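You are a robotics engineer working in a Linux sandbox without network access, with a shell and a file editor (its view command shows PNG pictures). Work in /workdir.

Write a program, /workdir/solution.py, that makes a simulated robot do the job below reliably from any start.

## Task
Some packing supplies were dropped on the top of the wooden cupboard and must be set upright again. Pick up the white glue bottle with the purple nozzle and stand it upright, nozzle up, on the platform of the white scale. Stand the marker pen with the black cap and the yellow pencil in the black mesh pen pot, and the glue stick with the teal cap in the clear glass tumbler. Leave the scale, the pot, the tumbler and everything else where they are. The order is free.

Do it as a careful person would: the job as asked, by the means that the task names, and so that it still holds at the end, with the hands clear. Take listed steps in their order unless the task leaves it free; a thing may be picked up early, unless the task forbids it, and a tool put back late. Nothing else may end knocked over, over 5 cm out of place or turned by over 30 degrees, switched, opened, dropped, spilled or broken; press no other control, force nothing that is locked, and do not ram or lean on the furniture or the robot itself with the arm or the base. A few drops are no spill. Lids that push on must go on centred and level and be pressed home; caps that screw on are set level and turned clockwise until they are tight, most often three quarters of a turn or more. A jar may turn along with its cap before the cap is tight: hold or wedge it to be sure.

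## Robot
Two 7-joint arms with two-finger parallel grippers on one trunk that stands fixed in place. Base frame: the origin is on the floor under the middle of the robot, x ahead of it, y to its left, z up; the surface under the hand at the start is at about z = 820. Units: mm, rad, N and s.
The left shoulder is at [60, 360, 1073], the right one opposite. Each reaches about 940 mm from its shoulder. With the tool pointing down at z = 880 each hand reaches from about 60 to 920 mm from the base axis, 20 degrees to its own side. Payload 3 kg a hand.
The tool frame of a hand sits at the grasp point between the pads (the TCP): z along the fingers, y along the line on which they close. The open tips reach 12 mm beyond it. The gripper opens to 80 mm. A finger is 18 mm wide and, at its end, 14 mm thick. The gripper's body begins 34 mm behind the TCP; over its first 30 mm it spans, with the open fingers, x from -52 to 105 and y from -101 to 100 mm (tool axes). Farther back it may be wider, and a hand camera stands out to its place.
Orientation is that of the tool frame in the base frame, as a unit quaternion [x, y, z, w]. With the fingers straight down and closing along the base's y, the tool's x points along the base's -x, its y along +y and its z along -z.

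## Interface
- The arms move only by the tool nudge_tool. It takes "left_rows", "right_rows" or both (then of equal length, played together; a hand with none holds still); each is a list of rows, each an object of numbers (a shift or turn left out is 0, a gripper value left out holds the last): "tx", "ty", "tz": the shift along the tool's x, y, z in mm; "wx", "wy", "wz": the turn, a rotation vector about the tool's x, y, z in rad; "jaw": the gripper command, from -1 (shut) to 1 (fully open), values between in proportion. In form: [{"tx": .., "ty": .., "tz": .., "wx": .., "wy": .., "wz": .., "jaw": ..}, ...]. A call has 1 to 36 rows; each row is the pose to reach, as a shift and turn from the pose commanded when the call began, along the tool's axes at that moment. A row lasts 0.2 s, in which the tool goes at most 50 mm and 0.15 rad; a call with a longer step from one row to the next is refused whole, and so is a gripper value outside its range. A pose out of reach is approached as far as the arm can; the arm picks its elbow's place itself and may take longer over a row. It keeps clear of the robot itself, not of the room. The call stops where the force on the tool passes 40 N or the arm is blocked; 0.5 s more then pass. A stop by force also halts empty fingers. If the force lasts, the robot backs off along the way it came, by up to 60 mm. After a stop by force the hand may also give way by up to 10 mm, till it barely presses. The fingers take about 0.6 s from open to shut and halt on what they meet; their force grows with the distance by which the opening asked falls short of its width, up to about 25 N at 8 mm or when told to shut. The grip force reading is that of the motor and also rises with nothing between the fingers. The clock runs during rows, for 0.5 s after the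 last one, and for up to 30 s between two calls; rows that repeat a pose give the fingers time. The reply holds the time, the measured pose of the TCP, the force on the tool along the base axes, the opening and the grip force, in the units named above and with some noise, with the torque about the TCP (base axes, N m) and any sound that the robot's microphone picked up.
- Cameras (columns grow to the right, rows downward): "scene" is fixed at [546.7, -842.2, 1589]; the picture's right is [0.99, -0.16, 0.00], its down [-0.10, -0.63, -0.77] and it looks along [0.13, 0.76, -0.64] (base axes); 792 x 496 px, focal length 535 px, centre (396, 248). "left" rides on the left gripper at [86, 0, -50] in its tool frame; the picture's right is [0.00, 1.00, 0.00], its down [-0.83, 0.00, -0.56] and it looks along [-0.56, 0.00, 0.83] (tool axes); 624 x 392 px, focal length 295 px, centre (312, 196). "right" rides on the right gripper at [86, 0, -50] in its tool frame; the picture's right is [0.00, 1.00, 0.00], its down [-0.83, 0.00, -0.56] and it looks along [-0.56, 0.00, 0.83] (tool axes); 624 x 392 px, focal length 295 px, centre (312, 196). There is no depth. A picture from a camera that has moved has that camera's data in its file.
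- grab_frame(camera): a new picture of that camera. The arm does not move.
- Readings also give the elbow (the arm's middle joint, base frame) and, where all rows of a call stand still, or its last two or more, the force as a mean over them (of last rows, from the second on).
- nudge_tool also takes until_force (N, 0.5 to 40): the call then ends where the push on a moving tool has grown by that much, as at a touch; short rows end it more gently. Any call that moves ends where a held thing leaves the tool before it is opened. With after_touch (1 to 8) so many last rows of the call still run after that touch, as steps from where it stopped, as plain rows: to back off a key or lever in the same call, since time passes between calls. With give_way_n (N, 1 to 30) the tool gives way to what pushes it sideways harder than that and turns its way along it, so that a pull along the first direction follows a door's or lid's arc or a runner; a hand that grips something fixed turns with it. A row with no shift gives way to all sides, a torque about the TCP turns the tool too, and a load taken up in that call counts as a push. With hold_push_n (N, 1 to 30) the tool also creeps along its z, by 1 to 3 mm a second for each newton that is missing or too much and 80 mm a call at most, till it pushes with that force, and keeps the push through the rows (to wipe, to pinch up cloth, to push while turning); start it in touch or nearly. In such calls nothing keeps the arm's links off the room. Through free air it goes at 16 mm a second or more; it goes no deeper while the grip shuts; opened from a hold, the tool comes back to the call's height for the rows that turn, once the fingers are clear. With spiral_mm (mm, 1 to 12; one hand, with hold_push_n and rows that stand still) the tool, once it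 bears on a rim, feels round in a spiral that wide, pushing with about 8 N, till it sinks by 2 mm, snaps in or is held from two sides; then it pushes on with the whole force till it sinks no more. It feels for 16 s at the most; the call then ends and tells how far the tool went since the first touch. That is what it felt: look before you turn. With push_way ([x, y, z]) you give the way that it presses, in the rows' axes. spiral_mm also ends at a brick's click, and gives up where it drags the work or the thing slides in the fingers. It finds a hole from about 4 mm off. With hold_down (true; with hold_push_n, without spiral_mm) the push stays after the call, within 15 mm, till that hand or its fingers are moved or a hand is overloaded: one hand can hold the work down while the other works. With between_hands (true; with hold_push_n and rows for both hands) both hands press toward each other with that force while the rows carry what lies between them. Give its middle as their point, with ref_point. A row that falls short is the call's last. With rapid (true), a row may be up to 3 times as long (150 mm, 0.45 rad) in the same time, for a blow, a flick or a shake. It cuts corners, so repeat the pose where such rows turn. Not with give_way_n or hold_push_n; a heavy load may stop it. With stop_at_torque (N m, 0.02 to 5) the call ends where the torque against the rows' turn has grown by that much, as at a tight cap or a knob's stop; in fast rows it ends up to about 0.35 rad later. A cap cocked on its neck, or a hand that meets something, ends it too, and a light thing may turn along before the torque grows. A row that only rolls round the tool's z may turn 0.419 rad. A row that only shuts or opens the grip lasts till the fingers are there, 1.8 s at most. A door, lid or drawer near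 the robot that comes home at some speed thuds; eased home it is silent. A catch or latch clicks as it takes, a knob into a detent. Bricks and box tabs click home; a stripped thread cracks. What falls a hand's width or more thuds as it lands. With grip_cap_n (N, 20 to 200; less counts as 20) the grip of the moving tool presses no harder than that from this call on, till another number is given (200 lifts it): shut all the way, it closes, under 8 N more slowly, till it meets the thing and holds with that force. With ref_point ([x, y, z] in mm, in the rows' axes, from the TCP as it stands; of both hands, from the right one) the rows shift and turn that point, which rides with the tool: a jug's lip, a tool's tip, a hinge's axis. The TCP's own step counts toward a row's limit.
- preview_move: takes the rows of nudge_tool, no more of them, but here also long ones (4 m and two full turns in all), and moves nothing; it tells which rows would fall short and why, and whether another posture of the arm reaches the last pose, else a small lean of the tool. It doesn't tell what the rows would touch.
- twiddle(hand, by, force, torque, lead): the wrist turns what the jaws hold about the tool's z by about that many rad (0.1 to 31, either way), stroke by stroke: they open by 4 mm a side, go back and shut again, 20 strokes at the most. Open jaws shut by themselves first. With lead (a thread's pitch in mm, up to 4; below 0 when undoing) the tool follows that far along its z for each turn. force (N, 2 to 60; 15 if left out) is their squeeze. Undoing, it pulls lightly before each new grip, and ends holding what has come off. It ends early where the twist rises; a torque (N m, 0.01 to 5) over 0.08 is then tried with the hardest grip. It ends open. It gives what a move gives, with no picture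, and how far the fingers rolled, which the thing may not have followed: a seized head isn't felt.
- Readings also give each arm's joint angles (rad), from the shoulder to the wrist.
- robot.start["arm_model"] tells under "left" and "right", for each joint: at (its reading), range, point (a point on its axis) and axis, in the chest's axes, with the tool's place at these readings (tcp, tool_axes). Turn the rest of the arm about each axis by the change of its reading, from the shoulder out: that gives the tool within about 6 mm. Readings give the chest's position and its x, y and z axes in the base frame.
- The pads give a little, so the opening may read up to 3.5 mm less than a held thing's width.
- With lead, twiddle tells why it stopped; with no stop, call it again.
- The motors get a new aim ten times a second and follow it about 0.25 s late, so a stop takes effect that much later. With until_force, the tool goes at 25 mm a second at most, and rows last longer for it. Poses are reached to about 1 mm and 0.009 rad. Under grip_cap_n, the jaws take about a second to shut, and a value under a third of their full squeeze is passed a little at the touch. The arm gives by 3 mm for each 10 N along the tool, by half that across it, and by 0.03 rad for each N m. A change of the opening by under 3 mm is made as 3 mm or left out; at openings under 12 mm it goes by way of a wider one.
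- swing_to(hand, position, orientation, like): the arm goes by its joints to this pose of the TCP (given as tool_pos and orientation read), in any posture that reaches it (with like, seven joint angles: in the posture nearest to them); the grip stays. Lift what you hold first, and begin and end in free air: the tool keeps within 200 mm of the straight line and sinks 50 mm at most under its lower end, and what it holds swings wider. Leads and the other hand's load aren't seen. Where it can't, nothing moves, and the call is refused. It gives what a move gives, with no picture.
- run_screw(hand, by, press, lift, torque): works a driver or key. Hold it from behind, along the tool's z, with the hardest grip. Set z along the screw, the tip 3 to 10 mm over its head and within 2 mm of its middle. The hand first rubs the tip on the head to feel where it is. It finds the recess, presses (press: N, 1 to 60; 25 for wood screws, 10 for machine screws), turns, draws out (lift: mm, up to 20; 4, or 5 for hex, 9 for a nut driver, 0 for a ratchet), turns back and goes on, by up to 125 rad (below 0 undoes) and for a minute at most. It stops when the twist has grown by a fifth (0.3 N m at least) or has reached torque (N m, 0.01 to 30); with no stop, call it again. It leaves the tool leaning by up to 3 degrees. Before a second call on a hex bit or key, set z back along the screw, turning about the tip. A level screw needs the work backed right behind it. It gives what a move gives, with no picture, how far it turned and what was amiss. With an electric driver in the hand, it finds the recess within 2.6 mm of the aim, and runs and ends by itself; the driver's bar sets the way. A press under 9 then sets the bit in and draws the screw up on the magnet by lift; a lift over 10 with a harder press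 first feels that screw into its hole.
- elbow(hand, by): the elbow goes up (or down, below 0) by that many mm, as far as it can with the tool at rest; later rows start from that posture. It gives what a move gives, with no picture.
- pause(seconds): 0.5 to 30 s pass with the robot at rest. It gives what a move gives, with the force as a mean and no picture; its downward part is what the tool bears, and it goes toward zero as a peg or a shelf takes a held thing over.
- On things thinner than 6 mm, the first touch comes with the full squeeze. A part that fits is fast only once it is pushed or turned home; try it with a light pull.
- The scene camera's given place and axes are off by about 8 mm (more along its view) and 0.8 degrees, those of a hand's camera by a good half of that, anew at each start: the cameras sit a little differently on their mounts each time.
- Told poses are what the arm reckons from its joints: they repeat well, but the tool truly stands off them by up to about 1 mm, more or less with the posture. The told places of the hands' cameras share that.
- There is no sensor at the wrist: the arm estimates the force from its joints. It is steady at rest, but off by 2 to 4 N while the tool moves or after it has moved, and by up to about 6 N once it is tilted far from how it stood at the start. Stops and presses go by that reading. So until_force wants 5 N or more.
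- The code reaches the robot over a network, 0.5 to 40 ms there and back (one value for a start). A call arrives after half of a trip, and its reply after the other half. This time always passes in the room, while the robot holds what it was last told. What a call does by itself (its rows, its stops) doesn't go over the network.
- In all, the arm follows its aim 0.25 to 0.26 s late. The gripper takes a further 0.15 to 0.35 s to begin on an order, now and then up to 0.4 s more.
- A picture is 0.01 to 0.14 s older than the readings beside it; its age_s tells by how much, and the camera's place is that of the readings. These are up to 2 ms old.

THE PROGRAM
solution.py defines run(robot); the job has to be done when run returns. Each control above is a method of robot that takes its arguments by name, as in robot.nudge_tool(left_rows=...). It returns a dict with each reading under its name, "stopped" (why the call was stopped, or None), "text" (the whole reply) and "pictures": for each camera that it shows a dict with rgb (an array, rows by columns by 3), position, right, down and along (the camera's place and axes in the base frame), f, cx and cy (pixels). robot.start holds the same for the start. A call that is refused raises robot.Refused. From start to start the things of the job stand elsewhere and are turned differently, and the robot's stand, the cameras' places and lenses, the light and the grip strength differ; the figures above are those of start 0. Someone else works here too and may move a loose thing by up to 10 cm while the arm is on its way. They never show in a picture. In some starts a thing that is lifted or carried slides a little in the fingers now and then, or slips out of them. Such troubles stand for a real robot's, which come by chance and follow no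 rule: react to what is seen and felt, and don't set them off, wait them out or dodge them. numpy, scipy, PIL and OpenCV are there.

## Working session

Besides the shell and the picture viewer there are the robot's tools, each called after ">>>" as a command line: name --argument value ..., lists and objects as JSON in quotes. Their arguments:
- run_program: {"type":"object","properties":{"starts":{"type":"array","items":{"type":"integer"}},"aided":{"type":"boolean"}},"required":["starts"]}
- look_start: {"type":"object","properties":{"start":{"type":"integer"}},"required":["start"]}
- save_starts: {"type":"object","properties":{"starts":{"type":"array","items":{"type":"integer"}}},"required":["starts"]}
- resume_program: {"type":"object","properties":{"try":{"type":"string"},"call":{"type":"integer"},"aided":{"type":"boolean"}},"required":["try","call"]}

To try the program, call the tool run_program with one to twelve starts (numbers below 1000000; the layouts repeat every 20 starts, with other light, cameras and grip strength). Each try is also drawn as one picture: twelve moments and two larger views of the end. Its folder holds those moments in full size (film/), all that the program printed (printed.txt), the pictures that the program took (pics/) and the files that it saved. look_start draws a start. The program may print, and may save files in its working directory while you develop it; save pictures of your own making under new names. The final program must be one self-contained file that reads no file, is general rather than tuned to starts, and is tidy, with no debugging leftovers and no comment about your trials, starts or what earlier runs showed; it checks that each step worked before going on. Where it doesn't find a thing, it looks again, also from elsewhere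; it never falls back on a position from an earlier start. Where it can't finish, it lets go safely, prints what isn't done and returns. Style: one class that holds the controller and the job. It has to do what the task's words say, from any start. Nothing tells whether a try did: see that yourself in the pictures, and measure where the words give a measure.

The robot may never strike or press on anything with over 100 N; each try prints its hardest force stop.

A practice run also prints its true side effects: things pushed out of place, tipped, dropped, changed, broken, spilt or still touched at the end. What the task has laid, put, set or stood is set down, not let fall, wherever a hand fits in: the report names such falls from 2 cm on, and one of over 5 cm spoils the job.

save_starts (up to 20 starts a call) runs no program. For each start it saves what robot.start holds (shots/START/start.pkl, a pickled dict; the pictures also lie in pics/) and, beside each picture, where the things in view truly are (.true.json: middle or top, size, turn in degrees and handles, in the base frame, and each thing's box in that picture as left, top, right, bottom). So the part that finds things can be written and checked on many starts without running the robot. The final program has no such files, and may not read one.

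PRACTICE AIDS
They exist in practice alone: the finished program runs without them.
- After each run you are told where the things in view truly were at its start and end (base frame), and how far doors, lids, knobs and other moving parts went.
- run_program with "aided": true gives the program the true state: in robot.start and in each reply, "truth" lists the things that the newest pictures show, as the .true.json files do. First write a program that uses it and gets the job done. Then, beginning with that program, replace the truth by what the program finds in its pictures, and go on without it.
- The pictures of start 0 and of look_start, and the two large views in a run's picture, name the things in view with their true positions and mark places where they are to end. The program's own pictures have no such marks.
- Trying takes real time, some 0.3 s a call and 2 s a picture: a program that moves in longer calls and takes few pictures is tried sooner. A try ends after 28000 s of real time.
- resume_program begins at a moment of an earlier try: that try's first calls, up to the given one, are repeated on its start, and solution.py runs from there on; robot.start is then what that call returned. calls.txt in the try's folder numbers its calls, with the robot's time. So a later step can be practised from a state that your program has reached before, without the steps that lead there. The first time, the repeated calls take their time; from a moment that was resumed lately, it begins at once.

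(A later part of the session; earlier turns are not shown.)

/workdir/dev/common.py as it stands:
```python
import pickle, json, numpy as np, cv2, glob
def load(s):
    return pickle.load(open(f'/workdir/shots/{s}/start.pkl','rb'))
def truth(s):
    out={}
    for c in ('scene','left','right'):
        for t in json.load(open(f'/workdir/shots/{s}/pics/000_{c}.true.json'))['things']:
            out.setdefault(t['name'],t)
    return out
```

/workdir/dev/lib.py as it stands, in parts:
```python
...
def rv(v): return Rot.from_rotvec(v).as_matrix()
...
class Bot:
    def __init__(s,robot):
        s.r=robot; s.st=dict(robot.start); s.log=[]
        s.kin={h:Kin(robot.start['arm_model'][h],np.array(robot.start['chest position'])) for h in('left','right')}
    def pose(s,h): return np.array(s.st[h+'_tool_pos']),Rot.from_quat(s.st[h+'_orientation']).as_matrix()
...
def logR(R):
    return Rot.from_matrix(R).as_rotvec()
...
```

>>> run_program --starts '[30,31,32,33,34,35,36,37,38,39]' --aided true

```text
start 30: the program ran to its end; ended at 40 s after 34 calls; force stops 0; side effects: none; picture: runs/006_start30/film.png
truly, at the start (base frame, mm): craft glue bottle middle [722.0, -379.0, 905.0], turned 2.0 degrees; kitchen scale pan top [714.0, 300.0, 838.0], turned -90.0 degrees; glue stick middle [630.0, 692.0, 868.0], turned -41.0 degrees; tumbler middle [718.0, -315.0, 866.0], turned -22.0 degrees; pencil middle [717.0, 40.0, 824.0], turned 0.0 degrees; pen pot middle [752.0, -173.0, 869.0], turned -166.0 degrees; marker pen middle [632.0, 554.0, 829.0], turned 22.0 degrees; dispatch card middle [626.0, -90.0, 821.0], turned -85.0 degrees; kitchen scale tare button middle [610.0, 245.0, 839.0], slid to -0.0 (shut 0.0, open 2.0); lid middle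 [876.0, -460.0, 1030.0], turned 0.0 degrees; ink pad middle [826.0, -20.0, 828.0], turned -90.0 degrees
truly, at the end (base frame, mm): craft glue bottle middle [722.0, -379.0, 905.0], turned 2.0 degrees; kitchen scale pan top [714.0, 300.0, 838.0], turned -90.0 degrees; glue stick middle [630.0, 692.0, 868.0], turned -41.0 degrees; tumbler middle [718.0, -315.0, 866.0], turned -22.0 degrees; pencil middle [717.0, 40.0, 824.0], turned 0.0 degrees; pen pot middle [752.0, -173.0, 869.0], turned -166.0 degrees; marker pen middle [632.0, 554.0, 829.0], turned 22.0 degrees; lid middle [876.0, -460.0, 1030.0], turned 0.0 degrees; ball of twine middle [719.0, -474.0, 855.0], turned 0.0 degrees; kitchen scale tare button middle [610.0, 245.0, 839.0], slid to -0.0 (shut 0.0, open 2.0); kitchen scale middle [696.0, 300.0, 829.0], turned -90.0 degrees; water bottle middle [876.0, -460.0, 926.0], turned 0.0 degrees; desk fan vanes middle [801.0, 770.0, 1085.0], turned to 0.0 degrees (shut 0.0, open 180.0)
truly, parts that move: kitchen scale tare button slides from 0 (shut) to 2 (open) mm: -0 at the start, -0 to -0 on the way, -0 at the end; desk fan vanes turns from 0 (shut) to 180 (open) degrees: 0 at the start, 0 to 0 on the way, 0 at the end; desk fan speed dial turns from 0 (shut) to 120 (open) degrees: 0 at the start, 0 to 0 on the way, 0 at the end

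start 31: the program ran to its end; ended at 40 s after 34 calls; force stops 0; side effects: none; picture: runs/006_start31/film.png
truly, at the start (base frame, mm): craft glue bottle middle [720.0, -292.0, 895.0], turned 5.0 degrees; kitchen scale pan top [714.0, 350.0, 838.0], turned -90.0 degrees; glue stick middle [793.0, 493.0, 868.0], turned -103.0 degrees; tumbler middle [714.0, -218.0, 866.0], turned 130.0 degrees; pencil middle [717.0, 90.0, 824.0], turned 0.0 degrees; pen pot middle [838.0, -226.0, 869.0], turned -107.0 degrees; marker pen middle [549.0, 442.0, 829.0], turned -90.0 degrees; lid middle [876.0, -410.0, 1030.0], turned 0.0 degrees; dispatch card middle [626.0, -40.0, 821.0], turned -85.0 degrees; kitchen scale tare button middle [610.0, 295.0, 839.0], slid to -0.0 (shut 0.0, open 2.0); ink pad middle [826.0, 30.0, 828.0], turned -90.0 degrees; ball of twine middle [719.0, -424.0, 855.0], turned 0.0 degrees; dispatch card middle [616.0, 120.0, 821.0], turned -90.0 degrees; water bottle middle [876.0, -410.0, 926.0], turned 0.0 degrees; kitchen scale middle [696.0, 350.0, 829.0], turned -90.0 degrees; rubber stamp middle [776.0, 150.0, 859.0], turned -90.0 degrees
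truly, at the end (base frame, mm): craft glue bottle middle [720.0, -292.0, 895.0], turned 5.0 degrees; kitchen scale pan top [714.0, 350.0, 838.0], turned -90.0 degrees; glue stick middle [793.0, 493.0, 868.0], turned -103.0 degrees; tumbler middle [714.0, -218.0, 866.0], turned 130.0 degrees; pencil middle [717.0, 90.0, 824.0], turned 0.0 degrees; pen pot middle [838.0, -226.0, 869.0], turned -107.0 degrees; marker pen middle [549.0, 442.0, 829.0], turned -90.0 degrees; ball of twine middle [719.0, -424.0, 855.0], turned 0.0 degrees; lid middle [876.0, -410.0, 1030.0], turned 0.0 degrees; kitchen scale tare button middle [610.0, 295.0, 839.0], slid to -0.0 (shut 0.0, open 2.0); kitchen scale middle [696.0, 350.0, 829.0], turned -90.0 degrees; water bottle middle [876.0, -410.0, 926.0], turned 0.0 degrees; dispatch card middle [616.0, 120.0, 821.0], turned -90.0 degrees
truly, parts that move: kitchen scale tare button slides from 0 (shut) to 2 (open) mm: -0 at the start, -0 to -0 on the way, -0 at the end; desk fan vanes turns from 0 (shut) to 180 (open) degrees: 0 at the start, 0 to 0 on the way, 0 at the end; desk fan speed dial turns from 0 (shut) to 120 (open) degrees: 0 at the start, 0 to 0 on the way, 0 at the end

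start 32: the program ran to its end; ended at 35 s after 34 calls; force stops 0; side effects: none; picture: runs/006_start32/film.png
truly, at the start (base frame, mm): craft glue bottle middle [734.0, -424.0, 906.0], turned -9.0 degrees; kitchen scale pan top [714.0, 250.0, 838.0], turned -90.0 degrees; glue stick middle [666.0, 460.0, 868.0], turned -99.0 degrees; tumbler middle [727.0, -361.0, 866.0], turned 134.0 degrees; pencil middle [717.0, -10.0, 824.0], turned 0.0 degrees; pen pot middle [865.0, -187.0, 869.0], turned 76.0 degrees; marker pen middle [562.0, 471.0, 829.0], turned -105.0 degrees; kitchen scale tare button middle [610.0, 195.0, 839.0], slid to -0.0 (shut 0.0, open 2.0); dispatch card middle [626.0, -140.0, 821.0], turned -85.0 degrees; kitchen scale middle [696.0, 250.0, 829.0], turned -90.0 degrees
truly, at the end (base frame, mm): craft glue bottle middle [734.0, -424.0, 906.0], turned -9.0 degrees; kitchen scale pan top [714.0, 250.0, 838.0], turned -90.0 degrees; glue stick middle [666.0, 460.0, 868.0], turned -99.0 degrees; tumbler middle [727.0, -361.0, 866.0], turned 134.0 degrees; pencil middle [717.0, -10.0, 824.0], turned 0.0 degrees; pen pot middle [865.0, -187.0, 869.0], turned 76.0 degrees; marker pen middle [562.0, 471.0, 829.0], turned -105.0 degrees; lid middle [876.0, -510.0, 1030.0], turned 0.0 degrees; ball of twine middle [719.0, -524.0, 855.0], turned 0.0 degrees; kitchen scale middle [696.0, 250.0, 829.0], turned -90.0 degrees; kitchen scale tare button middle [610.0, 195.0, 839.0], slid to -0.0 (shut 0.0, open 2.0); desk fan vanes middle [801.0, 720.0, 1085.0], turned to 0.0 degrees (shut 0.0, open 180.0); water bottle middle [876.0, -510.0, 926.0], turned 0.0 degrees; dispatch card middle [626.0, -140.0, 821.0], turned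 -85.0 degrees
truly, parts that move: kitchen scale tare button slides from 0 (shut) to 2 (open) mm: -0 at the start, -0 to -0 on the way, -0 at the end; desk fan vanes turns from 0 (shut) to 180 (open) degrees: 0 at the start, 0 to 0 on the way, 0 at the end; desk fan speed dial turns from 0 (shut) to 120 (open) degrees: 0 at the start, 0 to 0 on the way, 0 at the end

start 33: the program ran to its end; ended at 37 s after 34 calls; force stops 0; side effects: none; picture: runs/006_start33/film.png
truly, at the start (base frame, mm): craft glue bottle middle [716.0, -456.0, 841.0], turned 10.0 degrees; kitchen scale pan top [714.0, 150.0, 838.0], turned -90.0 degrees; glue stick middle [582.0, 446.0, 868.0], turned -73.0 degrees; tumbler middle [767.0, -402.0, 866.0], turned -112.0 degrees; pencil middle [717.0, -110.0, 824.0], turned 0.0 degrees; pen pot middle [940.0, -332.0, 869.0], turned -40.0 degrees; marker pen middle [612.0, 387.0, 829.0], turned -164.0 degrees; kitchen scale tare button middle [610.0, 95.0, 839.0], slid to -0.0 (shut 0.0, open 2.0); kitchen scale middle [696.0, 150.0, 829.0], turned -90.0 degrees; dispatch card middle [616.0, -80.0, 821.0], turned -90.0 degrees; dispatch card middle [626.0, -240.0, 821.0], turned -85.0 degrees; rubber stamp middle [776.0, -50.0, 859.0], turned -90.0 degrees
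truly, at the end (base frame, mm): craft glue bottle middle [716.0, -456.0, 841.0], turned 10.0 degrees; kitchen scale pan top [714.0, 150.0, 838.0], turned -90.0 degrees; glue stick middle [582.0, 446.0, 868.0], turned -73.0 degrees; tumbler middle [767.0, -402.0, 866.0], turned -112.0 degrees; pencil middle [717.0, -110.0, 824.0], turned 0.0 degrees; pen pot middle [940.0, -332.0, 869.0], turned -40.0 degrees; marker pen middle [612.0, 387.0, 829.0], turned -164.0 degrees; desk fan vanes middle [801.0, 620.0, 1085.0], turned to 0.0 degrees (shut 0.0, open 180.0); dispatch card middle [626.0, -240.0, 821.0], turned -85.0 degrees; lid middle [876.0, -610.0, 1030.0], turned 0.0 degrees; ball of twine middle [719.0, -624.0, 855.0], turned 0.0 degrees; desk fan speed dial middle [773.0, 613.0, 867.0], turned to 0.0 degrees (shut 0.0, open 120.0); desk fan middle [841.0, 631.0, 1019.0], turned -75.0 degrees; kitchen scale middle [696.0, 150.0, 829.0], turned -90.0 degrees; water bottle middle [876.0, -610.0, 926.0], turned 0.0 degrees; desk fan plug middle [988.0, 440.0, 990.0], turned -90.0 degrees
truly, parts that move: kitchen scale tare button slides from 0 (shut) to 2 (open) mm: -0 at the start, -0 to -0 on the way, -0 at the end; desk fan vanes turns from 0 (shut) to 180 (open) degrees: 0 at the start, 0 to 0 on the way, 0 at the end; desk fan speed dial turns from 0 (shut) to 120 (open) degrees: 0 at the start, 0 to 0 on the way, 0 at the end

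start 34: the program ran to its end; ended at 38 s after 34 calls; force stops 0; side effects: none; picture: runs/006_start34/film.png
truly, at the start (base frame, mm): craft glue bottle middle [718.0, -359.0, 841.0], turned 2.0 degrees; kitchen scale pan top [714.0, 250.0, 838.0], turned -90.0 degrees; glue stick middle [966.0, 374.0, 868.0], turned 57.0 degrees; tumbler middle [789.0, -321.0, 866.0], turned -15.0 degrees; pencil middle [717.0, -10.0, 824.0], turned 0.0 degrees; pen pot middle [820.0, -192.0, 869.0], turned 64.0 degrees; marker pen middle [620.0, 507.0, 829.0], turned 142.0 degrees; kitchen scale tare button middle [610.0, 195.0, 839.0], slid to -0.0 (shut 0.0, open 2.0); lid middle [876.0, -510.0, 1030.0], turned 0.0 degrees; dispatch card middle [626.0, -140.0, 821.0], turned -85.0 degrees; kitchen scale middle [696.0, 250.0, 829.0], turned -90.0 degrees; ball of twine middle [719.0, -524.0, 855.0], turned 0.0 degrees; water bottle middle [876.0, -510.0, 926.0], turned 0.0 degrees; ink pad middle [826.0, -70.0, 828.0], turned -90.0 degrees
truly, at the end (base frame, mm): craft glue bottle middle [718.0, -359.0, 841.0], turned 2.0 degrees; kitchen scale pan top [714.0, 250.0, 838.0], turned -90.0 degrees; glue stick middle [966.0, 374.0, 868.0], turned 57.0 degrees; tumbler middle [789.0, -321.0, 866.0], turned -15.0 degrees; pencil middle [717.0, -10.0, 824.0], turned 0.0 degrees; pen pot middle [820.0, -192.0, 869.0], turned 64.0 degrees; marker pen middle [620.0, 507.0, 829.0], turned 142.0 degrees; lid middle [876.0, -510.0, 1030.0], turned 0.0 degrees; ball of twine middle [719.0, -524.0, 855.0], turned 0.0 degrees; kitchen scale middle [696.0, 250.0, 829.0], turned -90.0 degrees; kitchen scale tare button middle [610.0, 195.0, 839.0],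 slid to -0.0 (shut 0.0, open 2.0); desk fan vanes middle [801.0, 720.0, 1085.0], turned to 0.0 degrees (shut 0.0, open 180.0); water bottle middle [876.0, -510.0, 926.0], turned 0.0 degrees; dispatch card middle [626.0, -140.0, 821.0], turned -85.0 degrees
truly, parts that move: kitchen scale tare button slides from 0 (shut) to 2 (open) mm: -0 at the start, -0 to -0 on the way, -0 at the end; desk fan vanes turns from 0 (shut) to 180 (open) degrees: 0 at the start, 0 to 0 on the way, 0 at the end; desk fan speed dial turns from 0 (shut) to 120 (open) degrees: 0 at the start, 0 to 0 on the way, 0 at the end

start 35: the program ran to its end; ended at 37 s after 34 calls; force stops 0; side effects: none; picture: runs/006_start35/film.png
truly, at the start (base frame, mm): craft glue bottle middle [718.0, -459.0, 841.0], turned 2.0 degrees; kitchen scale pan top [714.0, 150.0, 838.0], turned -90.0 degrees; glue stick middle [844.0, 225.0, 868.0], turned -97.0 degrees; tumbler middle [777.0, -417.0, 866.0], turned -79.0 degrees; pencil middle [717.0, -110.0, 824.0], turned 0.0 degrees; pen pot middle [939.0, -397.0, 869.0], turned -173.0 degrees; marker pen middle [608.0, 566.0, 829.0], turned -158.0 degrees; dispatch card middle [626.0, -240.0, 821.0], turned -85.0 degrees; kitchen scale middle [696.0, 150.0, 829.0], turned -90.0 degrees; kitchen scale tare button middle [610.0, 95.0, 839.0], slid to -0.0 (shut 0.0, open 2.0); dispatch card middle [616.0, -80.0, 821.0], turned -90.0 degrees; desk fan vanes middle [801.0, 620.0, 1085.0], turned to 0.0 degrees (shut 0.0, open 180.0)
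truly, at the end (base frame, mm): craft glue bottle middle [718.0, -459.0, 841.0], turned 2.0 degrees; kitchen scale pan top [714.0, 150.0, 838.0], turned -90.0 degrees; glue stick middle [844.0, 225.0, 868.0], turned -97.0 degrees; tumbler middle [777.0, -417.0, 866.0], turned -79.0 degrees; pencil middle [717.0, -110.0, 824.0], turned 0.0 degrees; pen pot middle [939.0, -397.0, 869.0], turned -173.0 degrees; marker pen middle [608.0, 566.0, 829.0], turned -158.0 degrees; dispatch card middle [626.0, -240.0, 821.0], turned -85.0 degrees; lid middle [876.0, -610.0, 1030.0], turned 0.0 degrees; ball of twine middle [719.0, -624.0, 855.0], turned 0.0 degrees; desk fan speed dial middle [773.0, 613.0, 867.0], turned to 0.0 degrees (shut 0.0, open 120.0); desk fan middle [841.0, 631.0, 1019.0], turned -75.0 degrees; kitchen scale middle [696.0, 150.0, 829.0], turned -90.0 degrees; water bottle middle [876.0, -610.0, 926.0], turned 0.0 degrees
truly, parts that move: kitchen scale tare button slides from 0 (shut) to 2 (open) mm: -0 at the start, -0 to -0 on the way, -0 at the end; desk fan vanes turns from 0 (shut) to 180 (open) degrees: 0 at the start, 0 to 0 on the way, 0 at the end; desk fan speed dial turns from 0 (shut) to 120 (open) degrees: 0 at the start, 0 to 0 on the way, 0 at the end

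start 36: the program ran to its end; ended at 38 s after 34 calls; force stops 0; side effects: none; picture: runs/006_start36/film.png
truly, at the start (base frame, mm): craft glue bottle middle [718.0, -559.0, 841.0], turned 2.0 degrees; kitchen scale pan top [714.0, 50.0, 838.0], turned -90.0 degrees; glue stick middle [965.0, 288.0, 868.0], turned -107.0 degrees; tumbler middle [627.0, -542.0, 866.0], turned 91.0 degrees; pencil middle [717.0, -210.0, 824.0], turned 0.0 degrees; pen pot middle [780.0, -475.0, 869.0], turned 73.0 degrees; marker pen middle [642.0, 348.0, 829.0], turned 65.0 degrees; kitchen scale middle [696.0, 50.0, 829.0], turned -90.0 degrees; kitchen scale tare button middle [610.0, -5.0, 839.0], slid to -0.0 (shut 0.0, open 2.0); desk fan vanes middle [801.0, 520.0, 1085.0], turned to 0.0 degrees (shut 0.0, open 180.0); dispatch card middle [626.0, -340.0, 821.0], turned -85.0 degrees; desk fan plug middle [988.0, 340.0, 990.0], turned -90.0 degrees; dispatch card middle [616.0, -180.0, 821.0], turned -90.0 degrees
truly, at the end (base frame, mm): craft glue bottle middle [718.0, -559.0, 841.0], turned 2.0 degrees; kitchen scale pan top [714.0, 50.0, 838.0], turned -90.0 degrees; glue stick middle [965.0, 288.0, 868.0], turned -107.0 degrees; tumbler middle [627.0, -542.0, 866.0], turned 91.0 degrees; pencil middle [717.0, -210.0, 824.0], turned 0.0 degrees; pen pot middle [780.0, -475.0, 869.0], turned 73.0 degrees; marker pen middle [642.0, 348.0, 829.0], turned 65.0 degrees; dispatch card middle [626.0, -340.0, 821.0], turned -85.0 degrees; desk fan speed dial middle [773.0, 513.0, 867.0], turned to 0.0 degrees (shut 0.0, open 120.0); desk fan middle [841.0, 531.0, 1019.0], turned -75.0 degrees; dispatch card middle [616.0, -180.0, 821.0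], turned -90.0 degrees; ink pad middle [826.0, -270.0, 828.0], turned -90.0 degrees; lid middle [876.0, -710.0, 1030.0], turned 0.0 degrees
truly, parts that move: kitchen scale tare button slides from 0 (shut) to 2 (open) mm: -0 at the start, -0 to -0 on the way, -0 at the end; desk fan vanes turns from 0 (shut) to 180 (open) degrees: 0 at the start, 0 to 0 on the way, 0 at the end; desk fan speed dial turns from 0 (shut) to 120 (open) degrees: 0 at the start, 0 to 0 on the way, 0 at the end

start 37: the program ran to its end; ended at 40 s after 34 calls; force stops 0; side effects: none; picture: runs/006_start37/film.png
truly, at the start (base frame, mm): craft glue bottle middle [718.0, -359.0, 841.0], turned 2.0 degrees; kitchen scale pan top [714.0, 250.0, 838.0], turned -90.0 degrees; glue stick middle [897.0, 284.0, 868.0], turned -34.0 degrees; tumbler middle [953.0, -340.0, 866.0], turned -135.0 degrees; pencil middle [717.0, -10.0, 824.0], turned 0.0 degrees; pen pot middle [633.0, -256.0, 869.0], turned 164.0 degrees; marker pen middle [658.0, 489.0, 829.0], turned 129.0 degrees; kitchen scale tare button middle [610.0, 195.0, 839.0], slid to -0.0 (shut 0.0, open 2.0); dispatch card middle [626.0, -140.0, 821.0], turned -85.0 degrees; kitchen scale middle [696.0, 250.0, 829.0], turned -90.0 degrees; dispatch card middle [616.0, 20.0, 821.0], turned -90.0 degrees; rubber stamp middle [776.0, 50.0, 859.0], turned -90.0 degrees
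truly, at the end (base frame, mm): craft glue bottle middle [718.0, -359.0, 841.0], turned 2.0 degrees; kitchen scale pan top [714.0, 250.0, 838.0], turned -90.0 degrees; glue stick middle [897.0, 284.0, 868.0], turned -34.0 degrees; tumbler middle [953.0, -340.0, 866.0], turned -135.0 degrees; pencil middle [717.0, -10.0, 824.0], turned 0.0 degrees; pen pot middle [633.0, -256.0, 869.0], turned 164.0 degrees; marker pen middle [658.0, 489.0, 829.0], turned 129.0 degrees; lid middle [876.0, -510.0, 1030.0], turned 0.0 degrees; ball of twine middle [719.0, -524.0, 855.0], turned 0.0 degrees; kitchen scale middle [696.0, 250.0, 829.0], turned -90.0 degrees; kitchen scale tare button middle [610.0, 195.0, 839.0], slid to -0.0 (shut 0.0, open 2.0); desk fan vanes middle [801.0, 720.0, 1085.0], turned to 0.0 degrees (shut 0.0, open 180.0); water bottle middle [876.0, -510.0, 926.0], turned 0.0 degrees; dispatch card middle [626.0, -140.0, 821.0], turned -85.0 degrees
truly, parts that move: kitchen scale tare button slides from 0 (shut) to 2 (open) mm: -0 at the start, -0 to -0 on the way, -0 at the end; desk fan vanes turns from 0 (shut) to 180 (open) degrees: 0 at the start, 0 to 0 on the way, 0 at the end; desk fan speed dial turns from 0 (shut) to 120 (open) degrees: 0 at the start, 0 to 0 on the way, 0 at the end

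start 38: the program ran to its end; ended at 39 s after 34 calls; force stops 0; side effects: none; picture: runs/006_start38/film.png
truly, at the start (base frame, mm): craft glue bottle middle [718.0, -359.0, 841.0], turned 2.0 degrees; kitchen scale pan top [714.0, 250.0, 838.0], turned -90.0 degrees; glue stick middle [635.0, 545.0, 868.0], turned 39.0 degrees; tumbler middle [922.0, -388.0, 866.0], turned 125.0 degrees; pencil middle [717.0, -10.0, 824.0], turned 0.0 degrees; pen pot middle [883.0, -213.0, 869.0], turned -88.0 degrees; marker pen middle [655.0, 419.0, 829.0], turned -150.0 degrees; kitchen scale tare button middle [610.0, 195.0, 839.0], slid to -0.0 (shut 0.0, open 2.0); kitchen scale middle [696.0, 250.0, 829.0], turned -90.0 degrees; dispatch card middle [626.0, -140.0, 821.0], turned -85.0 degrees; dispatch card middle [616.0, 20.0, 821.0], turned -90.0 degrees
truly, at the end (base frame, mm): craft glue bottle middle [718.0, -359.0, 841.0], turned 2.0 degrees; kitchen scale pan top [714.0, 250.0, 838.0], turned -90.0 degrees; glue stick middle [635.0, 545.0, 868.0], turned 39.0 degrees; tumbler middle [922.0, -388.0, 866.0], turned 125.0 degrees; pencil middle [717.0, -10.0, 824.0], turned 0.0 degrees; pen pot middle [883.0, -213.0, 869.0], turned -88.0 degrees; marker pen middle [655.0, 419.0, 829.0], turned -150.0 degrees; lid middle [876.0, -510.0, 1030.0], turned 0.0 degrees; ball of twine middle [719.0, -524.0, 855.0], turned 0.0 degrees; kitchen scale middle [696.0, 250.0, 829.0], turned -90.0 degrees; kitchen scale tare button middle [610.0, 195.0, 839.0], slid to -0.0 (shut 0.0, open 2.0); desk fan vanes middle [801.0, 720.0, 1085.0], turned to 0.0 degrees (shut 0.0, open 180.0); water bottle middle [876.0, -510.0, 926.0], turned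 0.0 degrees; dispatch card middle [626.0, -140.0, 821.0], turned -85.0 degrees
truly, parts that move: kitchen scale tare button slides from 0 (shut) to 2 (open) mm: -0 at the start, -0 to -0 on the way, -0 at the end; desk fan vanes turns from 0 (shut) to 180 (open) degrees: 0 at the start, 0 to 0 on the way, 0 at the end; desk fan speed dial turns from 0 (shut) to 120 (open) degrees: 0 at the start, 0 to 0 on the way, 0 at the end

start 39: the program ran to its end; ended at 36 s after 34 calls; force stops 0; side effects: none; picture: runs/006_start39/film.png
truly, at the start (base frame, mm): craft glue bottle middle [840.0, -356.0, 841.0], turned -17.0 degrees; kitchen scale pan top [814.0, 250.0, 838.0], turned -90.0 degrees; glue stick middle [662.0, 453.0, 868.0], turned -74.0 degrees; tumbler middle [773.0, -307.0, 866.0], turned -77.0 degrees; pencil middle [817.0, -10.0, 824.0], turned 0.0 degrees; pen pot middle [920.0, -253.0, 869.0], turned 93.0 degrees; marker pen middle [768.0, 454.0, 829.0], turned 77.0 degrees; dispatch card middle [726.0, -140.0, 821.0], turned -85.0 degrees; kitchen scale tare button middle [710.0, 195.0, 839.0], slid to -0.0 (shut 0.0, open 2.0); dispatch card middle [716.0, 20.0, 821.0], turned -90.0 degrees; kitchen scale middle [796.0, 250.0, 829.0], turned -90.0 degrees
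truly, at the end (base frame, mm): craft glue bottle middle [840.0, -356.0, 841.0], turned -17.0 degrees; kitchen scale pan top [814.0, 250.0, 838.0], turned -90.0 degrees; glue stick middle [662.0, 453.0, 868.0], turned -74.0 degrees; tumbler middle [773.0, -307.0, 866.0], turned -77.0 degrees; pencil middle [817.0, -10.0, 824.0], turned 0.0 degrees; pen pot middle [920.0, -253.0, 869.0], turned 93.0 degrees; marker pen middle [768.0, 454.0, 829.0], turned 77.0 degrees; ball of twine middle [819.0, -524.0, 855.0], turned 0.0 degrees; kitchen scale tare button middle [710.0, 195.0, 839.0], slid to -0.0 (shut 0.0, open 2.0); kitchen scale middle [796.0, 250.0, 829.0], turned -90.0 degrees; lid middle [976.0, -510.0, 1030.0], turned 0.0 degrees
truly, parts that move: kitchen scale tare button slides from 0 (shut) to 2 (open) mm: -0 at the start, -0 to -0 on the way, -0 at the end; desk fan vanes turns from 0 (shut) to 180 (open) degrees: 0 at the start, 0 to 0 on the way, 0 at the end; desk fan speed dial turns from 0 (shut) to 120 (open) degrees: 0 at the start, 0 to 0 on the way, 0 at the end
```

```bash
cd /workdir
cat > dev/data.py <<'E'
import pickle,glob,numpy as np
from common import truth as truth0
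def survey(s):
    f=glob.glob(f'/workdir/runs/00[56]_start{s%20+20}/log.pkl')[0]
    L=pickle.load(open(f,'rb'))
    T={t['name']:t for p in L for t in p['truth']+p['truth0']}
    return L,T
E
cat > dev/cal.py <<'E'
import numpy as np, cv2, itertools, time
from scipy.optimize import least_squares
from lib import *
class View:
    def __init__(s,p,hand,opening=80):
        s.hand=hand; s.rgb=p['rgb']; s.told=(np.array(p['position'],float),Rot.from_matrix(np.stack([p['right'],p['down'],p['along']],1)).as_matrix())
        s.f0=p['f']; s.mid=np.array([p['cx']-.5,p['cy']-.5]); s.correct(np.zeros(7))
        m=np.ones(s.rgb.shape[:2],np.uint8)
        for sg in (-1,1):
            cv2.fillConvexPoly(m,np.int32([[312+sg*x,y] for x,y in ((85,270),(195,270),(330,380),(330,400),(85,400))]),0)
        s.seen=m
    def correct(s,d):
        s.c=s.told[0]+s.told[1]@d[:3]; s.M=s.told[1]@rv(d[3:6]); s.f=s.f0*(1+d[6])
    def project(s,X):
        d=(X-s.c)@s.M; return s.mid+s.f*d[...,:2]/np.maximum(d[...,2:],1e-3)
    def rays(s,uv):
        return np.concatenate([(uv-s.mid)/s.f,np.ones(uv.shape[:-1]+(1,))],-1)@s.M.T
    def on_plane(s,uv,z):
        r=s.rays(uv); return s.c+r*((z-s.c[2])/r[...,2])[...,None]
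    def H(s,z,x0,y0,step):
        K=np.array([[s.f,0,s.mid[0]],[0,s.f,s.mid[1]],[0,0,1]])
        return K@s.M.T@np.array([[0,step,x0-s.c[0]],[step,0,y0-s.c[1]],[0,0,z-s.c[2]]])
    def warp(s,im,z,x0,y0,step,size,flags=cv2.INTER_LINEAR):
        return cv2.warpPerspective(im,s.H(z,x0,y0,step),size,flags=flags|cv2.WARP_INVERSE_MAP)
def calibrate(V,focal=False,verbose=False):
    x0,y0,st,size=500,-900,1.25,(1500,480); par=np.zeros(15); hands=('left','right')
    Y,X=np.meshgrid(y0+st*np.arange(size[0]),x0+st*np.arange(size[1]))
    def apply(p):
        for v in V: k=7*hands.index(v.hand); v.correct(p[k:k+7])
    for rnd,reach in enumerate((14,4)):
        z=820+par[14]; W=[];
        for v in V:
            g=np.log(v.rgb.astype(np.float32).mean(2)+12)
            w=v.warp(g,z,x0,y0,st,size,cv2.INTER_CUBIC); w=cv2.GaussianBlur(w,(0,0),1.0)-cv2.GaussianBlur(w,(0,0),4)
            m=v.warp(v.seen,z,x0,y0,st,size,cv2.INTER_NEAREST)&(np.hypot(X-v.c[0],Y-v.c[1])<1.3*(v.c[2]-z))
            m=cv2.erode(m,np.ones((35,35),np.uint8),borderValue=0); W.append((w,m))
        pairs=[];h=13
        for i,(w,m) in enumerate(W):
            pts=cv2.goodFeaturesToTrack(w,70,1e-4,18,mask=m,blockSize=13)
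            if pts is None: continue
            for a,b in pts[:,0].astype(int):
                if min(a,b,size[0]-a-1,size[1]-b-1)<h+reach: continue
                for j,(w2,m2) in enumerate(W):
                    if j==i or not m2[b,a]: continue
                    r=cv2.matchTemplate(w2[b-h-reach:b+h+reach+1,a-h-reach:a+h+reach+1],w[b-h:b+h+1,a-h:a+h+1],cv2.TM_CCOEFF_NORMED)
                    _,mx,_,(u,t)=cv2.minMaxLoc(r)
                    if mx<.7 or not(0<u<2*reach and 0<t<2*reach): continue
                    du=.5*(r[t,u-1]-r[t,u+1])/(r[t,u-1]-2*mx+r[t,u+1]-1e-9); dt=.5*(r[t-1,u]-r[t+1,u])/(r[t-1,u]-2*mx+r[t+1,u]-1e-9)
                    pairs.append((i,j,b,a,b+t+dt-reach,a+u+du-reach))
        P=np.array(pairs); idx=P[:,:2].astype(int)
        Xs=np.concatenate([[x0,y0]+st*P[:,2:].reshape(-1,2,2),np.full((len(P),2,1),z)],2); uv=np.zeros((len(P),2,2))
        for k,v in enumerate(V): uv[idx==k]=v.project(Xs[idx==k])
        def gaps(p):
            apply(p); out=np.zeros((len(P),2,3))
            for k,v in enumerate(V): out[idx==k]=v.on_plane(uv[idx==k],820+p[14])
            return (out[:,0]-out[:,1])[:,:2]
        sig=np.array(([4]*3+[.008]*3+[.01 if focal else 1e-5])*2+[10])
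        for s in ((6,4,3,2,1.5,1,1) if rnd==0 else (1.5,1,.8,.8)):
            e=gaps(par); w=1/(1+(e**2).sum(1)/s**2)
            J=np.stack([(gaps(par+1e-2*sig*d)-e)/1e-2 for d in np.eye(15)],-1)*w[:,None,None]
            J=J.reshape(-1,15)/3; r=(e*w[:,None]).ravel()/3
            par=par-sig*np.linalg.solve(J.T@J+np.eye(15),J.T@r+par/sig)
        e=np.linalg.norm(gaps(par),axis=1)
    return par,len(P),(e<1.5).mean(),np.median(e)
if __name__=='__main__':
    from data import survey
    np.set_printoptions(precision=1,suppress=True,linewidth=200)
    for s in range(0,20,3):
        L,T=survey(s)
        for n,foc in((12,0),(18,0),(18,1)):
            V=[View(p,p['cam']) for p in L[:n]]; t=time.time()
            par,n_,inl,med=calibrate(V,foc)
            print(s,n,par*np.array(([1]*3+[1000]*4)*2+[1]),n_,round(inl,2),round(med,2),round(time.time()-t,1))
E
cd dev; python3 cal.py
```

```text
0 12 [-1.9  0.7  5.9 -3.1  3.9 -6.7  0.   1.8 -1.6  3.3  1.6 10.3 -4.2  0.   0.5] 1102 0.68 1.0 2.3
0 18 [-1.3  0.4  5.9 -4.1  2.6 -7.3  0.   1.7 -1.3  3.   0.7 12.  -4.7  0.   1.5] 2060 0.6 1.2 4.7
0 18 [-1.3  0.2  3.8 -4.6  2.5 -7.1  5.7  1.8 -1.4  2.   0.6 12.  -4.8  2.7  1.3] 2079 0.61 1.17 4.8
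3 12 [ 3.5 -1.1  2.9  2.8  4.5  1.8  0.   3.2  1.3  7.1  1.1 -2.9 -4.9  0.   0.1] 1063 0.65 1.04 2.6
3 18 [ 1.7 -1.5  2.5  2.7  5.8  4.2  0.   1.6  0.3  8.   1.2  0.5 -4.9  0.  -0.1] 1889 0.62 1.2 4.6
3 18 [ 1.8 -1.7  0.8  2.3  5.6  4.2  4.2  1.5  0.   4.7  0.6  0.7 -4.9  8.6 -0.2] 1875 0.63 1.2 4.6
6 12 [ 0.1 -0.8 -3.7 -0.4 -3.7  8.9 -0.   0.5  2.6  2.2 -5.9  4.9  6.2  0.   0.1] 1089 0.55 1.35 2.7
6 18 [-0.8 -2.7 -3.4 -4.7 -5.  12.9 -0.  -1.   1.4  3.8 -5.1  8.5  7.   0.  -0.6] 2200 0.53 1.43 5.0
6 18 [-0.9 -2.6 -0.7 -4.4 -5.  12.8 -6.9 -1.   1.3  2.7 -5.3  8.6  6.9  2.6 -0.6] 2216 0.52 1.44 5.1
9 12 [ 3.9  1.7 -5.1  3.4  1.8  0.8 -0.  -0.6 -0.3  1.2  7.4 -2.   4.4  0.   0.3] 1070 0.61 1.2 2.7
9 18 [ 4.   0.3 -5.4 -0.4 -1.4  1.2 -0.   1.  -0.5  0.9  6.2 -5.   3.1  0.   1.1] 1954 0.56 1.3 5.2
9 18 [ 3.9  0.5 -2.9  0.1 -1.4  1.1 -6.1  1.  -0.5  0.4  6.1 -5.   3.   1.4  1.1] 1973 0.57 1.3 5.0
12 12 [ 0.2 -5.4  6.7  1.8 -8.2  4.6  0.   2.8  1.   3.6 -2.8 -3.8  1.3  0.   1.8] 1029 0.44 1.72 2.6
12 18 [ 0.2 -3.1  6.7  2.2 -9.6  3.8  0.   2.1  0.9  3.3 -4.3 -3.7  3.2  0.   2.5] 1972 0.45 1.64 4.7
12 18 [ 0.2 -3.2  4.2  2.  -9.5  4.   6.3  2.   0.9  2.1 -4.4 -3.7  3.1  3.4  2.5] 1985 0.44 1.69 4.8
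15 12 [-0.3  3.3  0.6  1.8  3.9 -1.8  0.   0.4 -3.3 13.7  1.5 -1.5 -5.7  0.  -0.8] 1290 0.78 0.48 2.5
15 18 [-0.1  3.4  0.6  1.8  3.6 -1.7  0.  -0.6 -3.2 14.1  1.2  1.6 -5.3  0.  -0.5] 2406 0.75 0.66 4.5
15 18 [-0.1  3.3 -0.1  1.6  3.6 -1.7  1.8 -0.5 -3.3  8.4  0.9  1.2 -5.4 15.  -0.5] 2368 0.74 0.65 3.8
18 12 [-2.2 -2.2  2.8  3.2 -0.   2.4  0.  -0.5 -1.  10.1  7.   1.5 -6.7  0.   0.4] 1088 0.75 0.58 2.0
18 18 [-2.2 -2.8  2.5  1.5 -0.4  2.1  0.  -1.4 -0.8 10.5  7.4  4.  -6.7  0.   0.7] 2107 0.74 0.73 4.3
18 18 [-2.3 -2.9  0.7  1.2 -0.2  2.1  4.4 -1.4 -1.2  6.7  6.2  4.1 -6.8  9.8  0.7] 2118 0.74 0.74 4.7
```

```bash
cd /workdir/dev; python3 - <<'E'
import re
s=open('cal.py').read()
s=s.replace("s.correct(np.zeros(7))","s.correct(np.zeros(NP))")
s=s.replace("class View:","NP=11\nclass View:")
s=s.replace("s.f=s.f0*(1+d[6])","s.f=s.f0*(1+d[6]); s.k=d[7]; s.k2=d[8]; s.pp=s.mid+d[9:11]")
s=s.replace("d=(X-s.c)@s.M; return s.mid+s.f*d[...,:2]/np.maximum(d[...,2:],1e-3)","""d=(X-s.c)@s.M; a=d[...,:2]/np.maximum(d[...,2:],1e-3); b=a
        for _ in range(4):
            r=np.minimum((b**2).sum(-1,keepdims=True),2); b=a/(1+s.k*r+s.k2*r*r)
        return s.pp+s.f*b""")
s=s.replace("return np.concatenate([(uv-s.mid)/s.f,","b=(uv-s.pp)/s.f; r=(b**2).sum(-1,keepdims=True)\n        return np.concatenate([b*(1+s.k*r+s.k2*r*r),")
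s=s.replace("return cv2.warpPerspective(im,s.H(z,x0,y0,step),size,flags=flags|cv2.WARP_INVERSE_MAP)","""Y,X=np.meshgrid(y0+step*(np.arange(size[0]//4)*4+1.5),x0+step*(np.arange(size[1]//4)*4+1.5))
        uv=cv2.resize(s.project(np.stack([X,Y,X*0+z],-1)).astype(np.float32),size,interpolation=cv2.INTER_LINEAR)
        return cv2.remap(im,uv[...,0],uv[...,1],flags)""")
s=s.replace("np.zeros(15)","np.zeros(2*NP+1)").replace("k=7*hands.index(v.hand); v.correct(p[k:k+7])","k=NP*hands.index(v.hand); v.correct(p[k:k+NP])").replace("par[14]","par[-1]").replace("p[14]","p[-1]").replace("np.eye(15)","np.eye(2*NP+1)").replace("(-1,15)","(-1,2*NP+1)")
s=s.replace("[.01 if focal else 1e-5])*2","list(focal))*2")
s=s[:s.index("if __name__")]+'''
if __name__=='__main__':
    from data import survey
    np.set_printoptions(precision=1,suppress=True,linewidth=220)
    z=1e-6
    for s in (0,6,12,15):
        L,T=survey(s)
        for n,foc in((18,(z,.05,z,z,z)),(18,(.02,.05,z,z,z)),(18,(.02,.05,.02,z,z)),(18,(.02,.05,z,4,4)),(12,(.02,.05,z,z,z))):
            V=[View(p,p['cam']) for p in L[:n]]; t=time.time()
            par,n_,inl,med=calibrate(V,foc)
            print(s,n,par*np.array(([1]*3+[1000]*6+[1,1])*2+[1]),n_,round(inl,2),round(med,2))
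'''
open('cal.py','w').write(s)
E
python3 cal.py
```

```text
0 18 [-1.4  0.6  5.3 -3.4  2.7 -7.3  0.  -2.8  0.   0.   0.   2.  -1.1  2.8  1.6 11.5 -4.9  0.  -2.3  0.   0.   0.   1.1] 2056 0.62 1.16
0 18 [-1.3  0.1  1.7 -4.4  2.7 -7.   9.5 -3.4  0.   0.   0.   2.1 -1.1  0.9  1.6 11.3 -5.1  4.7 -3.3 -0.   0.   0.   0.8] 2056 0.64 1.13
0 18 [-1.4  0.1  1.7 -4.4  2.8 -7.   9.3 -4.   0.6  0.   0.   2.1 -1.1  0.9  1.5 11.3 -5.1  4.7 -2.7 -0.5  0.   0.   0.9] 2055 0.64 1.13
0 18 [-0.3  0.8  1.6 -5.6  2.4 -6.9  9.2 -3.2  0.   0.7  0.8  2.2 -0.7  0.7  0.2 11.6 -5.2  4.8 -3.   0.   0.2  0.7  1. ] 2047 0.64 1.11
0 12 [-1.6  0.4  2.2 -3.4  3.2 -6.6  8.9 -2.3 -0.   0.   0.   2.  -1.7  2.3  1.7  9.8 -4.3  2.5 -1.1  0.  -0.   0.   0.2] 1085 0.68 0.97
6 18 [-0.8 -2.7 -3.2 -4.3 -5.1 13.  -0.  -0.3  0.   0.   0.  -0.7  1.7  3.1 -4.   7.8  6.7  0.  -4.8  0.  -0.  -0.  -1. ] 2207 0.54 1.39
6 18 [ -0.8  -2.4   0.6  -3.7  -5.1  12.9 -10.   -0.3   0.    0.    0.   -0.8   1.6   1.3  -4.2   7.9   6.7   4.5  -4.9   0.   -0.   -0.   -0.9] 2188 0.54 1.41
6 18 [ -0.8  -2.2   0.3  -3.3  -5.1  12.9 -11.4 -10.1   9.1   0.    0.   -0.8   1.5   1.2  -4.5   7.9   6.7   3.9  -9.7   4.7  -0.   -0.   -0.9] 2171 0.54 1.38
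6 18 [ 1.  -1.3 -0.2 -4.5 -5.5 13.2 -8.3 -0.3  0.   1.2  1.  -1.4  0.6  1.7 -2.5  7.7  6.6  3.8 -4.2  0.  -0.6 -1.3 -0.8] 2154 0.53 1.39
6 12 [ 0.1 -1.  -0.4 -0.8 -3.9  8.5 -8.6 -0.2  0.   0.   0.   0.8  2.4  1.3 -6.8  4.5  6.2  2.6  1.8  0.  -0.  -0.   0.4] 1083 0.56 1.31
12 18 [ 0.2 -3.1  6.6  2.7 -9.3  4.2  0.  -1.9  0.  -0.   0.   1.9  1.   2.9 -3.8 -3.4  3.1  0.  -3.9  0.  -0.   0.   2. ] 1954 0.45 1.63
12 18 [ 0.1 -3.3  2.4  2.6 -9.   4.7 10.2 -4.1  0.  -0.   0.   1.9  1.   1.1 -3.5 -3.6  2.7  5.2 -4.5  0.  -0.   0.   1.6] 1977 0.44 1.66
12 18 [ 0.1 -3.3  2.3  2.5 -9.   4.7 10.  -8.1  4.3  0.   0.   1.8  1.   1.1 -3.5 -3.4  2.7  5.2 -5.3  0.9 -0.   0.   1.6] 1983 0.44 1.67
12 18 [-0.2 -2.2  2.2 -0.8 -9.7  4.4  9.6 -3.9  0.  -0.4  1.7  1.4  2.4  1.1 -4.1 -3.5  3.2  4.6 -3.8  0.  -0.3  1.1  2.1] 1963 0.46 1.62
12 12 [  1.3  -5.6   2.    2.6 -11.    3.8   7.7 -16.9   0.    0.    0.    2.5   0.9   1.3  -1.7  -3.7   1.4   5.9  -3.3   0.   -0.    0.    0.8] 1006 0.47 1.58
15 18 [-0.1  3.4  0.7  1.8  3.6 -1.7  0.   0.1 -0.  -0.  -0.  -0.3 -3.1 13.2  1.4  0.6 -5.5  0.  -5.8  0.   0.   0.  -0.6] 2388 0.76 0.66
15 18 [-0.1  3.3 -0.4  1.6  3.6 -1.7  2.4 -0.4 -0.  -0.  -0.  -0.1 -3.2  4.7  1.2  0.3 -5.5 22.  -6.   0.   0.   0.  -0.6] 2372 0.74 0.63
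15 18 [-0.1  3.3 -0.3  1.6  3.6 -1.7  2.5  1.  -1.4 -0.  -0.  -0.  -3.2  4.7  1.2  0.1 -5.6 22.  -5.7 -0.9 -0.   0.  -0.6] 2358 0.75 0.64
15 18 [-0.2  3.   0.2  2.9  3.6 -1.7  1.3 -0.2 -0.  -0.1 -0.6 -0.1 -2.6  4.5  0.3  0.6 -5.6 22.5 -5.8  0.   0.1  0.8 -0.6] 2380 0.74 0.62
15 12 [-0.4  3.3 -0.5  1.7  4.1 -1.7  2.4 -0.6 -0.  -0.  -0.   0.4 -3.1  5.   1.5 -1.7 -5.8 21.4 -3.9  0.   0.   0.  -0.7] 1268 0.78 0.52
```

```bash
cd /workdir/dev; python3 - <<'E'
s=open('cal.py').read()
s=s.replace("par=np.zeros(2*NP+1)","N=2*NP+1+6*len(V); par=np.zeros(N)")
s=s.replace("for v in V: k=NP*hands.index(v.hand); v.correct(p[k:k+NP])","for i,v in enumerate(V): k=NP*hands.index(v.hand); v.correct(p[k:k+NP]+np.r_[p[2*NP+6*i:2*NP+6*i+6],np.zeros(NP-6)])")
s=s.replace("*2+[10])","*2+([.7]*3+[.003]*3)*len(V)+[10])").replace("np.eye(2*NP+1)","np.eye(N)").replace("(-1,2*NP+1)","(-1,N)").replace("J.reshape(-1,N)/3; r=(e*w[:,None]).ravel()/3","J.reshape(-1,N); r=(e*w[:,None]).ravel()")
s=s[:s.index("if __name__")]+'''
if __name__=='__main__':
    from data import survey
    np.set_printoptions(precision=1,suppress=True,linewidth=220)
    z=1e-6
    for s in (12,6,15):
        L,T=survey(s)
        for n,foc in((18,(.02,.05,z,z,z)),):
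            V=[View(p,p['cam']) for p in L[:n]]; t=time.time()
            par,n_,inl,med=calibrate(V,foc)
            print(s,n,par[:2*NP]*np.array(([1]*3+[1000]*6+[1,1])*2),par[-1],n_,round(inl,2),round(med,2))
            if s==12:
              for p,d in zip(L,par[2*NP:-1].reshape(-1,6)*[1,1,1,1000,1000,1000]):
                h=p['cam'];t=np.array(p['st'][h+'_tool_pos']);R=Rot.from_quat(p['st'][h+'_orientation']).as_matrix()
                print(h,d,p['age_s'],R.T@(p['position']-t),1000*logR(R.T@View(p,h).told[1]))
'''
open('cal.py','w').write(s)
E
python3 cal.py
```

```text
12 18 [ 0.3 -3.2  7.3  2.9 -9.4  6.4  2.4 -1.1  0.  -0.   0.   1.7  1.8  3.3 -0.9 -3.1  1.   3.3 -0.5  0.  -0.  -0. ] 0.9304127962167842 2045 0.82 0.35
left [-0.3 -0.4 -1.3  0.6  1.   0.5] 0.095 [ 84.6  -1.  -50.9] [-469.1 -468.2 1520.4]
right [ 0.2  0.  -0.8 -2.6 -1.  -0.1] 0.105 [ 85.4   0.2 -50.4] [-469.1 -469.9 1520.4]
left [ 0.  -0.5  0.9  1.2 -2.3 -1.4] 0.123 [ 84.6   0.7 -50.7] [-468.5 -468.8 1521.6]
right [-0.3 -0.1  0.3  1.5 -4.4  0.8] 0.1 [ 85.2  -0.6 -50.4] [-467.6 -469.2 1520.9]
left [-0.1 -0.2  0.4  0.7 -0.5 -2.2] 0.104 [ 84.7  -0.6 -51. ] [-469.9 -468.7 1520.5]
right [-0.2  0.1  0.4 -1.6 -0.6  0. ] 0.114 [ 85.6   0.6 -50.2] [-468.9 -469.1 1520.1]
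left [ 0.   0.3 -0.   0.4  1.8 -3.1] 0.108 [ 84.5   0.6 -50.5] [-469.7 -470.2 1520.1]
right [ 0.1  0.2 -0.  -1.3  1.  -0.3] 0.118 [ 85.2  -0.3 -50.2] [-468.4 -470.1 1520.6]
left [ 0.1  0.2 -0.3  2.5 -2.7  0.6] 0.113 [ 84.4  -0.9 -49.8] [-467.6 -468.5 1520.9]
right [-0.1 -0.3 -0.   1.4  1.5 -5. ] 0.123 [ 85.5   0.6 -49.7] [-468.8 -470.5 1521.4]
left [ 0.2  0.2  0.7 -2.2 -0.3  5.8] 0.12 [ 85.2  -1.5 -50.2] [-469.5 -469.  1520.1]
right [ 0.3  0.1  0.5 -1.8  0.5 -0. ] 0.097 [ 86.    0.6 -50.1] [-468.5 -468.6 1520.5]
left [ 0.3  0.1 -0.1 -1.7 -0.8 -1. ] 0.109 [ 87.7   0.7 -49.8] [-466.4 -466.3 1520.5]
left [ 0.1 -0.1 -0.2 -0.7  1.8  2.2] 0.109 [ 87.7   1.1 -49.7] [-467.2 -467.3 1521.2]
left [-0.4  0.3  0.2 -0.4  0.8 -0.4] 0.12 [ 87.7   0.7 -49.8] [-467.9 -466.5 1520.1]
right [ 0.6  0.2 -0.3  0.9  1.4  2.9] 0.123 [ 87.   -0.4 -50. ] [-467.2 -467.9 1520.3]
right [-0.1 -0.2  0.1  1.   0.   0.7] 0.1 [ 87.1  -0.3 -50.1] [-467.1 -466.5 1521.7]
right [-0.5 -0.   0.   2.4  1.1  1.1] 0.094 [ 87.3  -0.4 -50. ] [-467.2 -465.3 1520.1]
6 18 [-0.9 -2.7 -4.5 -5.4 -5.2 11.4  0.9 -0.7  0.  -0.  -0.   0.7  1.5  1.4 -4.9  5.3  8.5  5.  -1.9 -0.   0.   0. ] 0.053480645567535595 2203 0.74 0.48
15 18 [ 0.3  2.7  0.6 -0.2  2.5 -1.5  0.2 -0.3  0.  -0.   0.   0.1 -3.7 11.4 -1.5 -0.2 -4.3  3.3 -0.1  0.   0.   0. ] 0.38272146110847155 2429 0.81 0.29
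```

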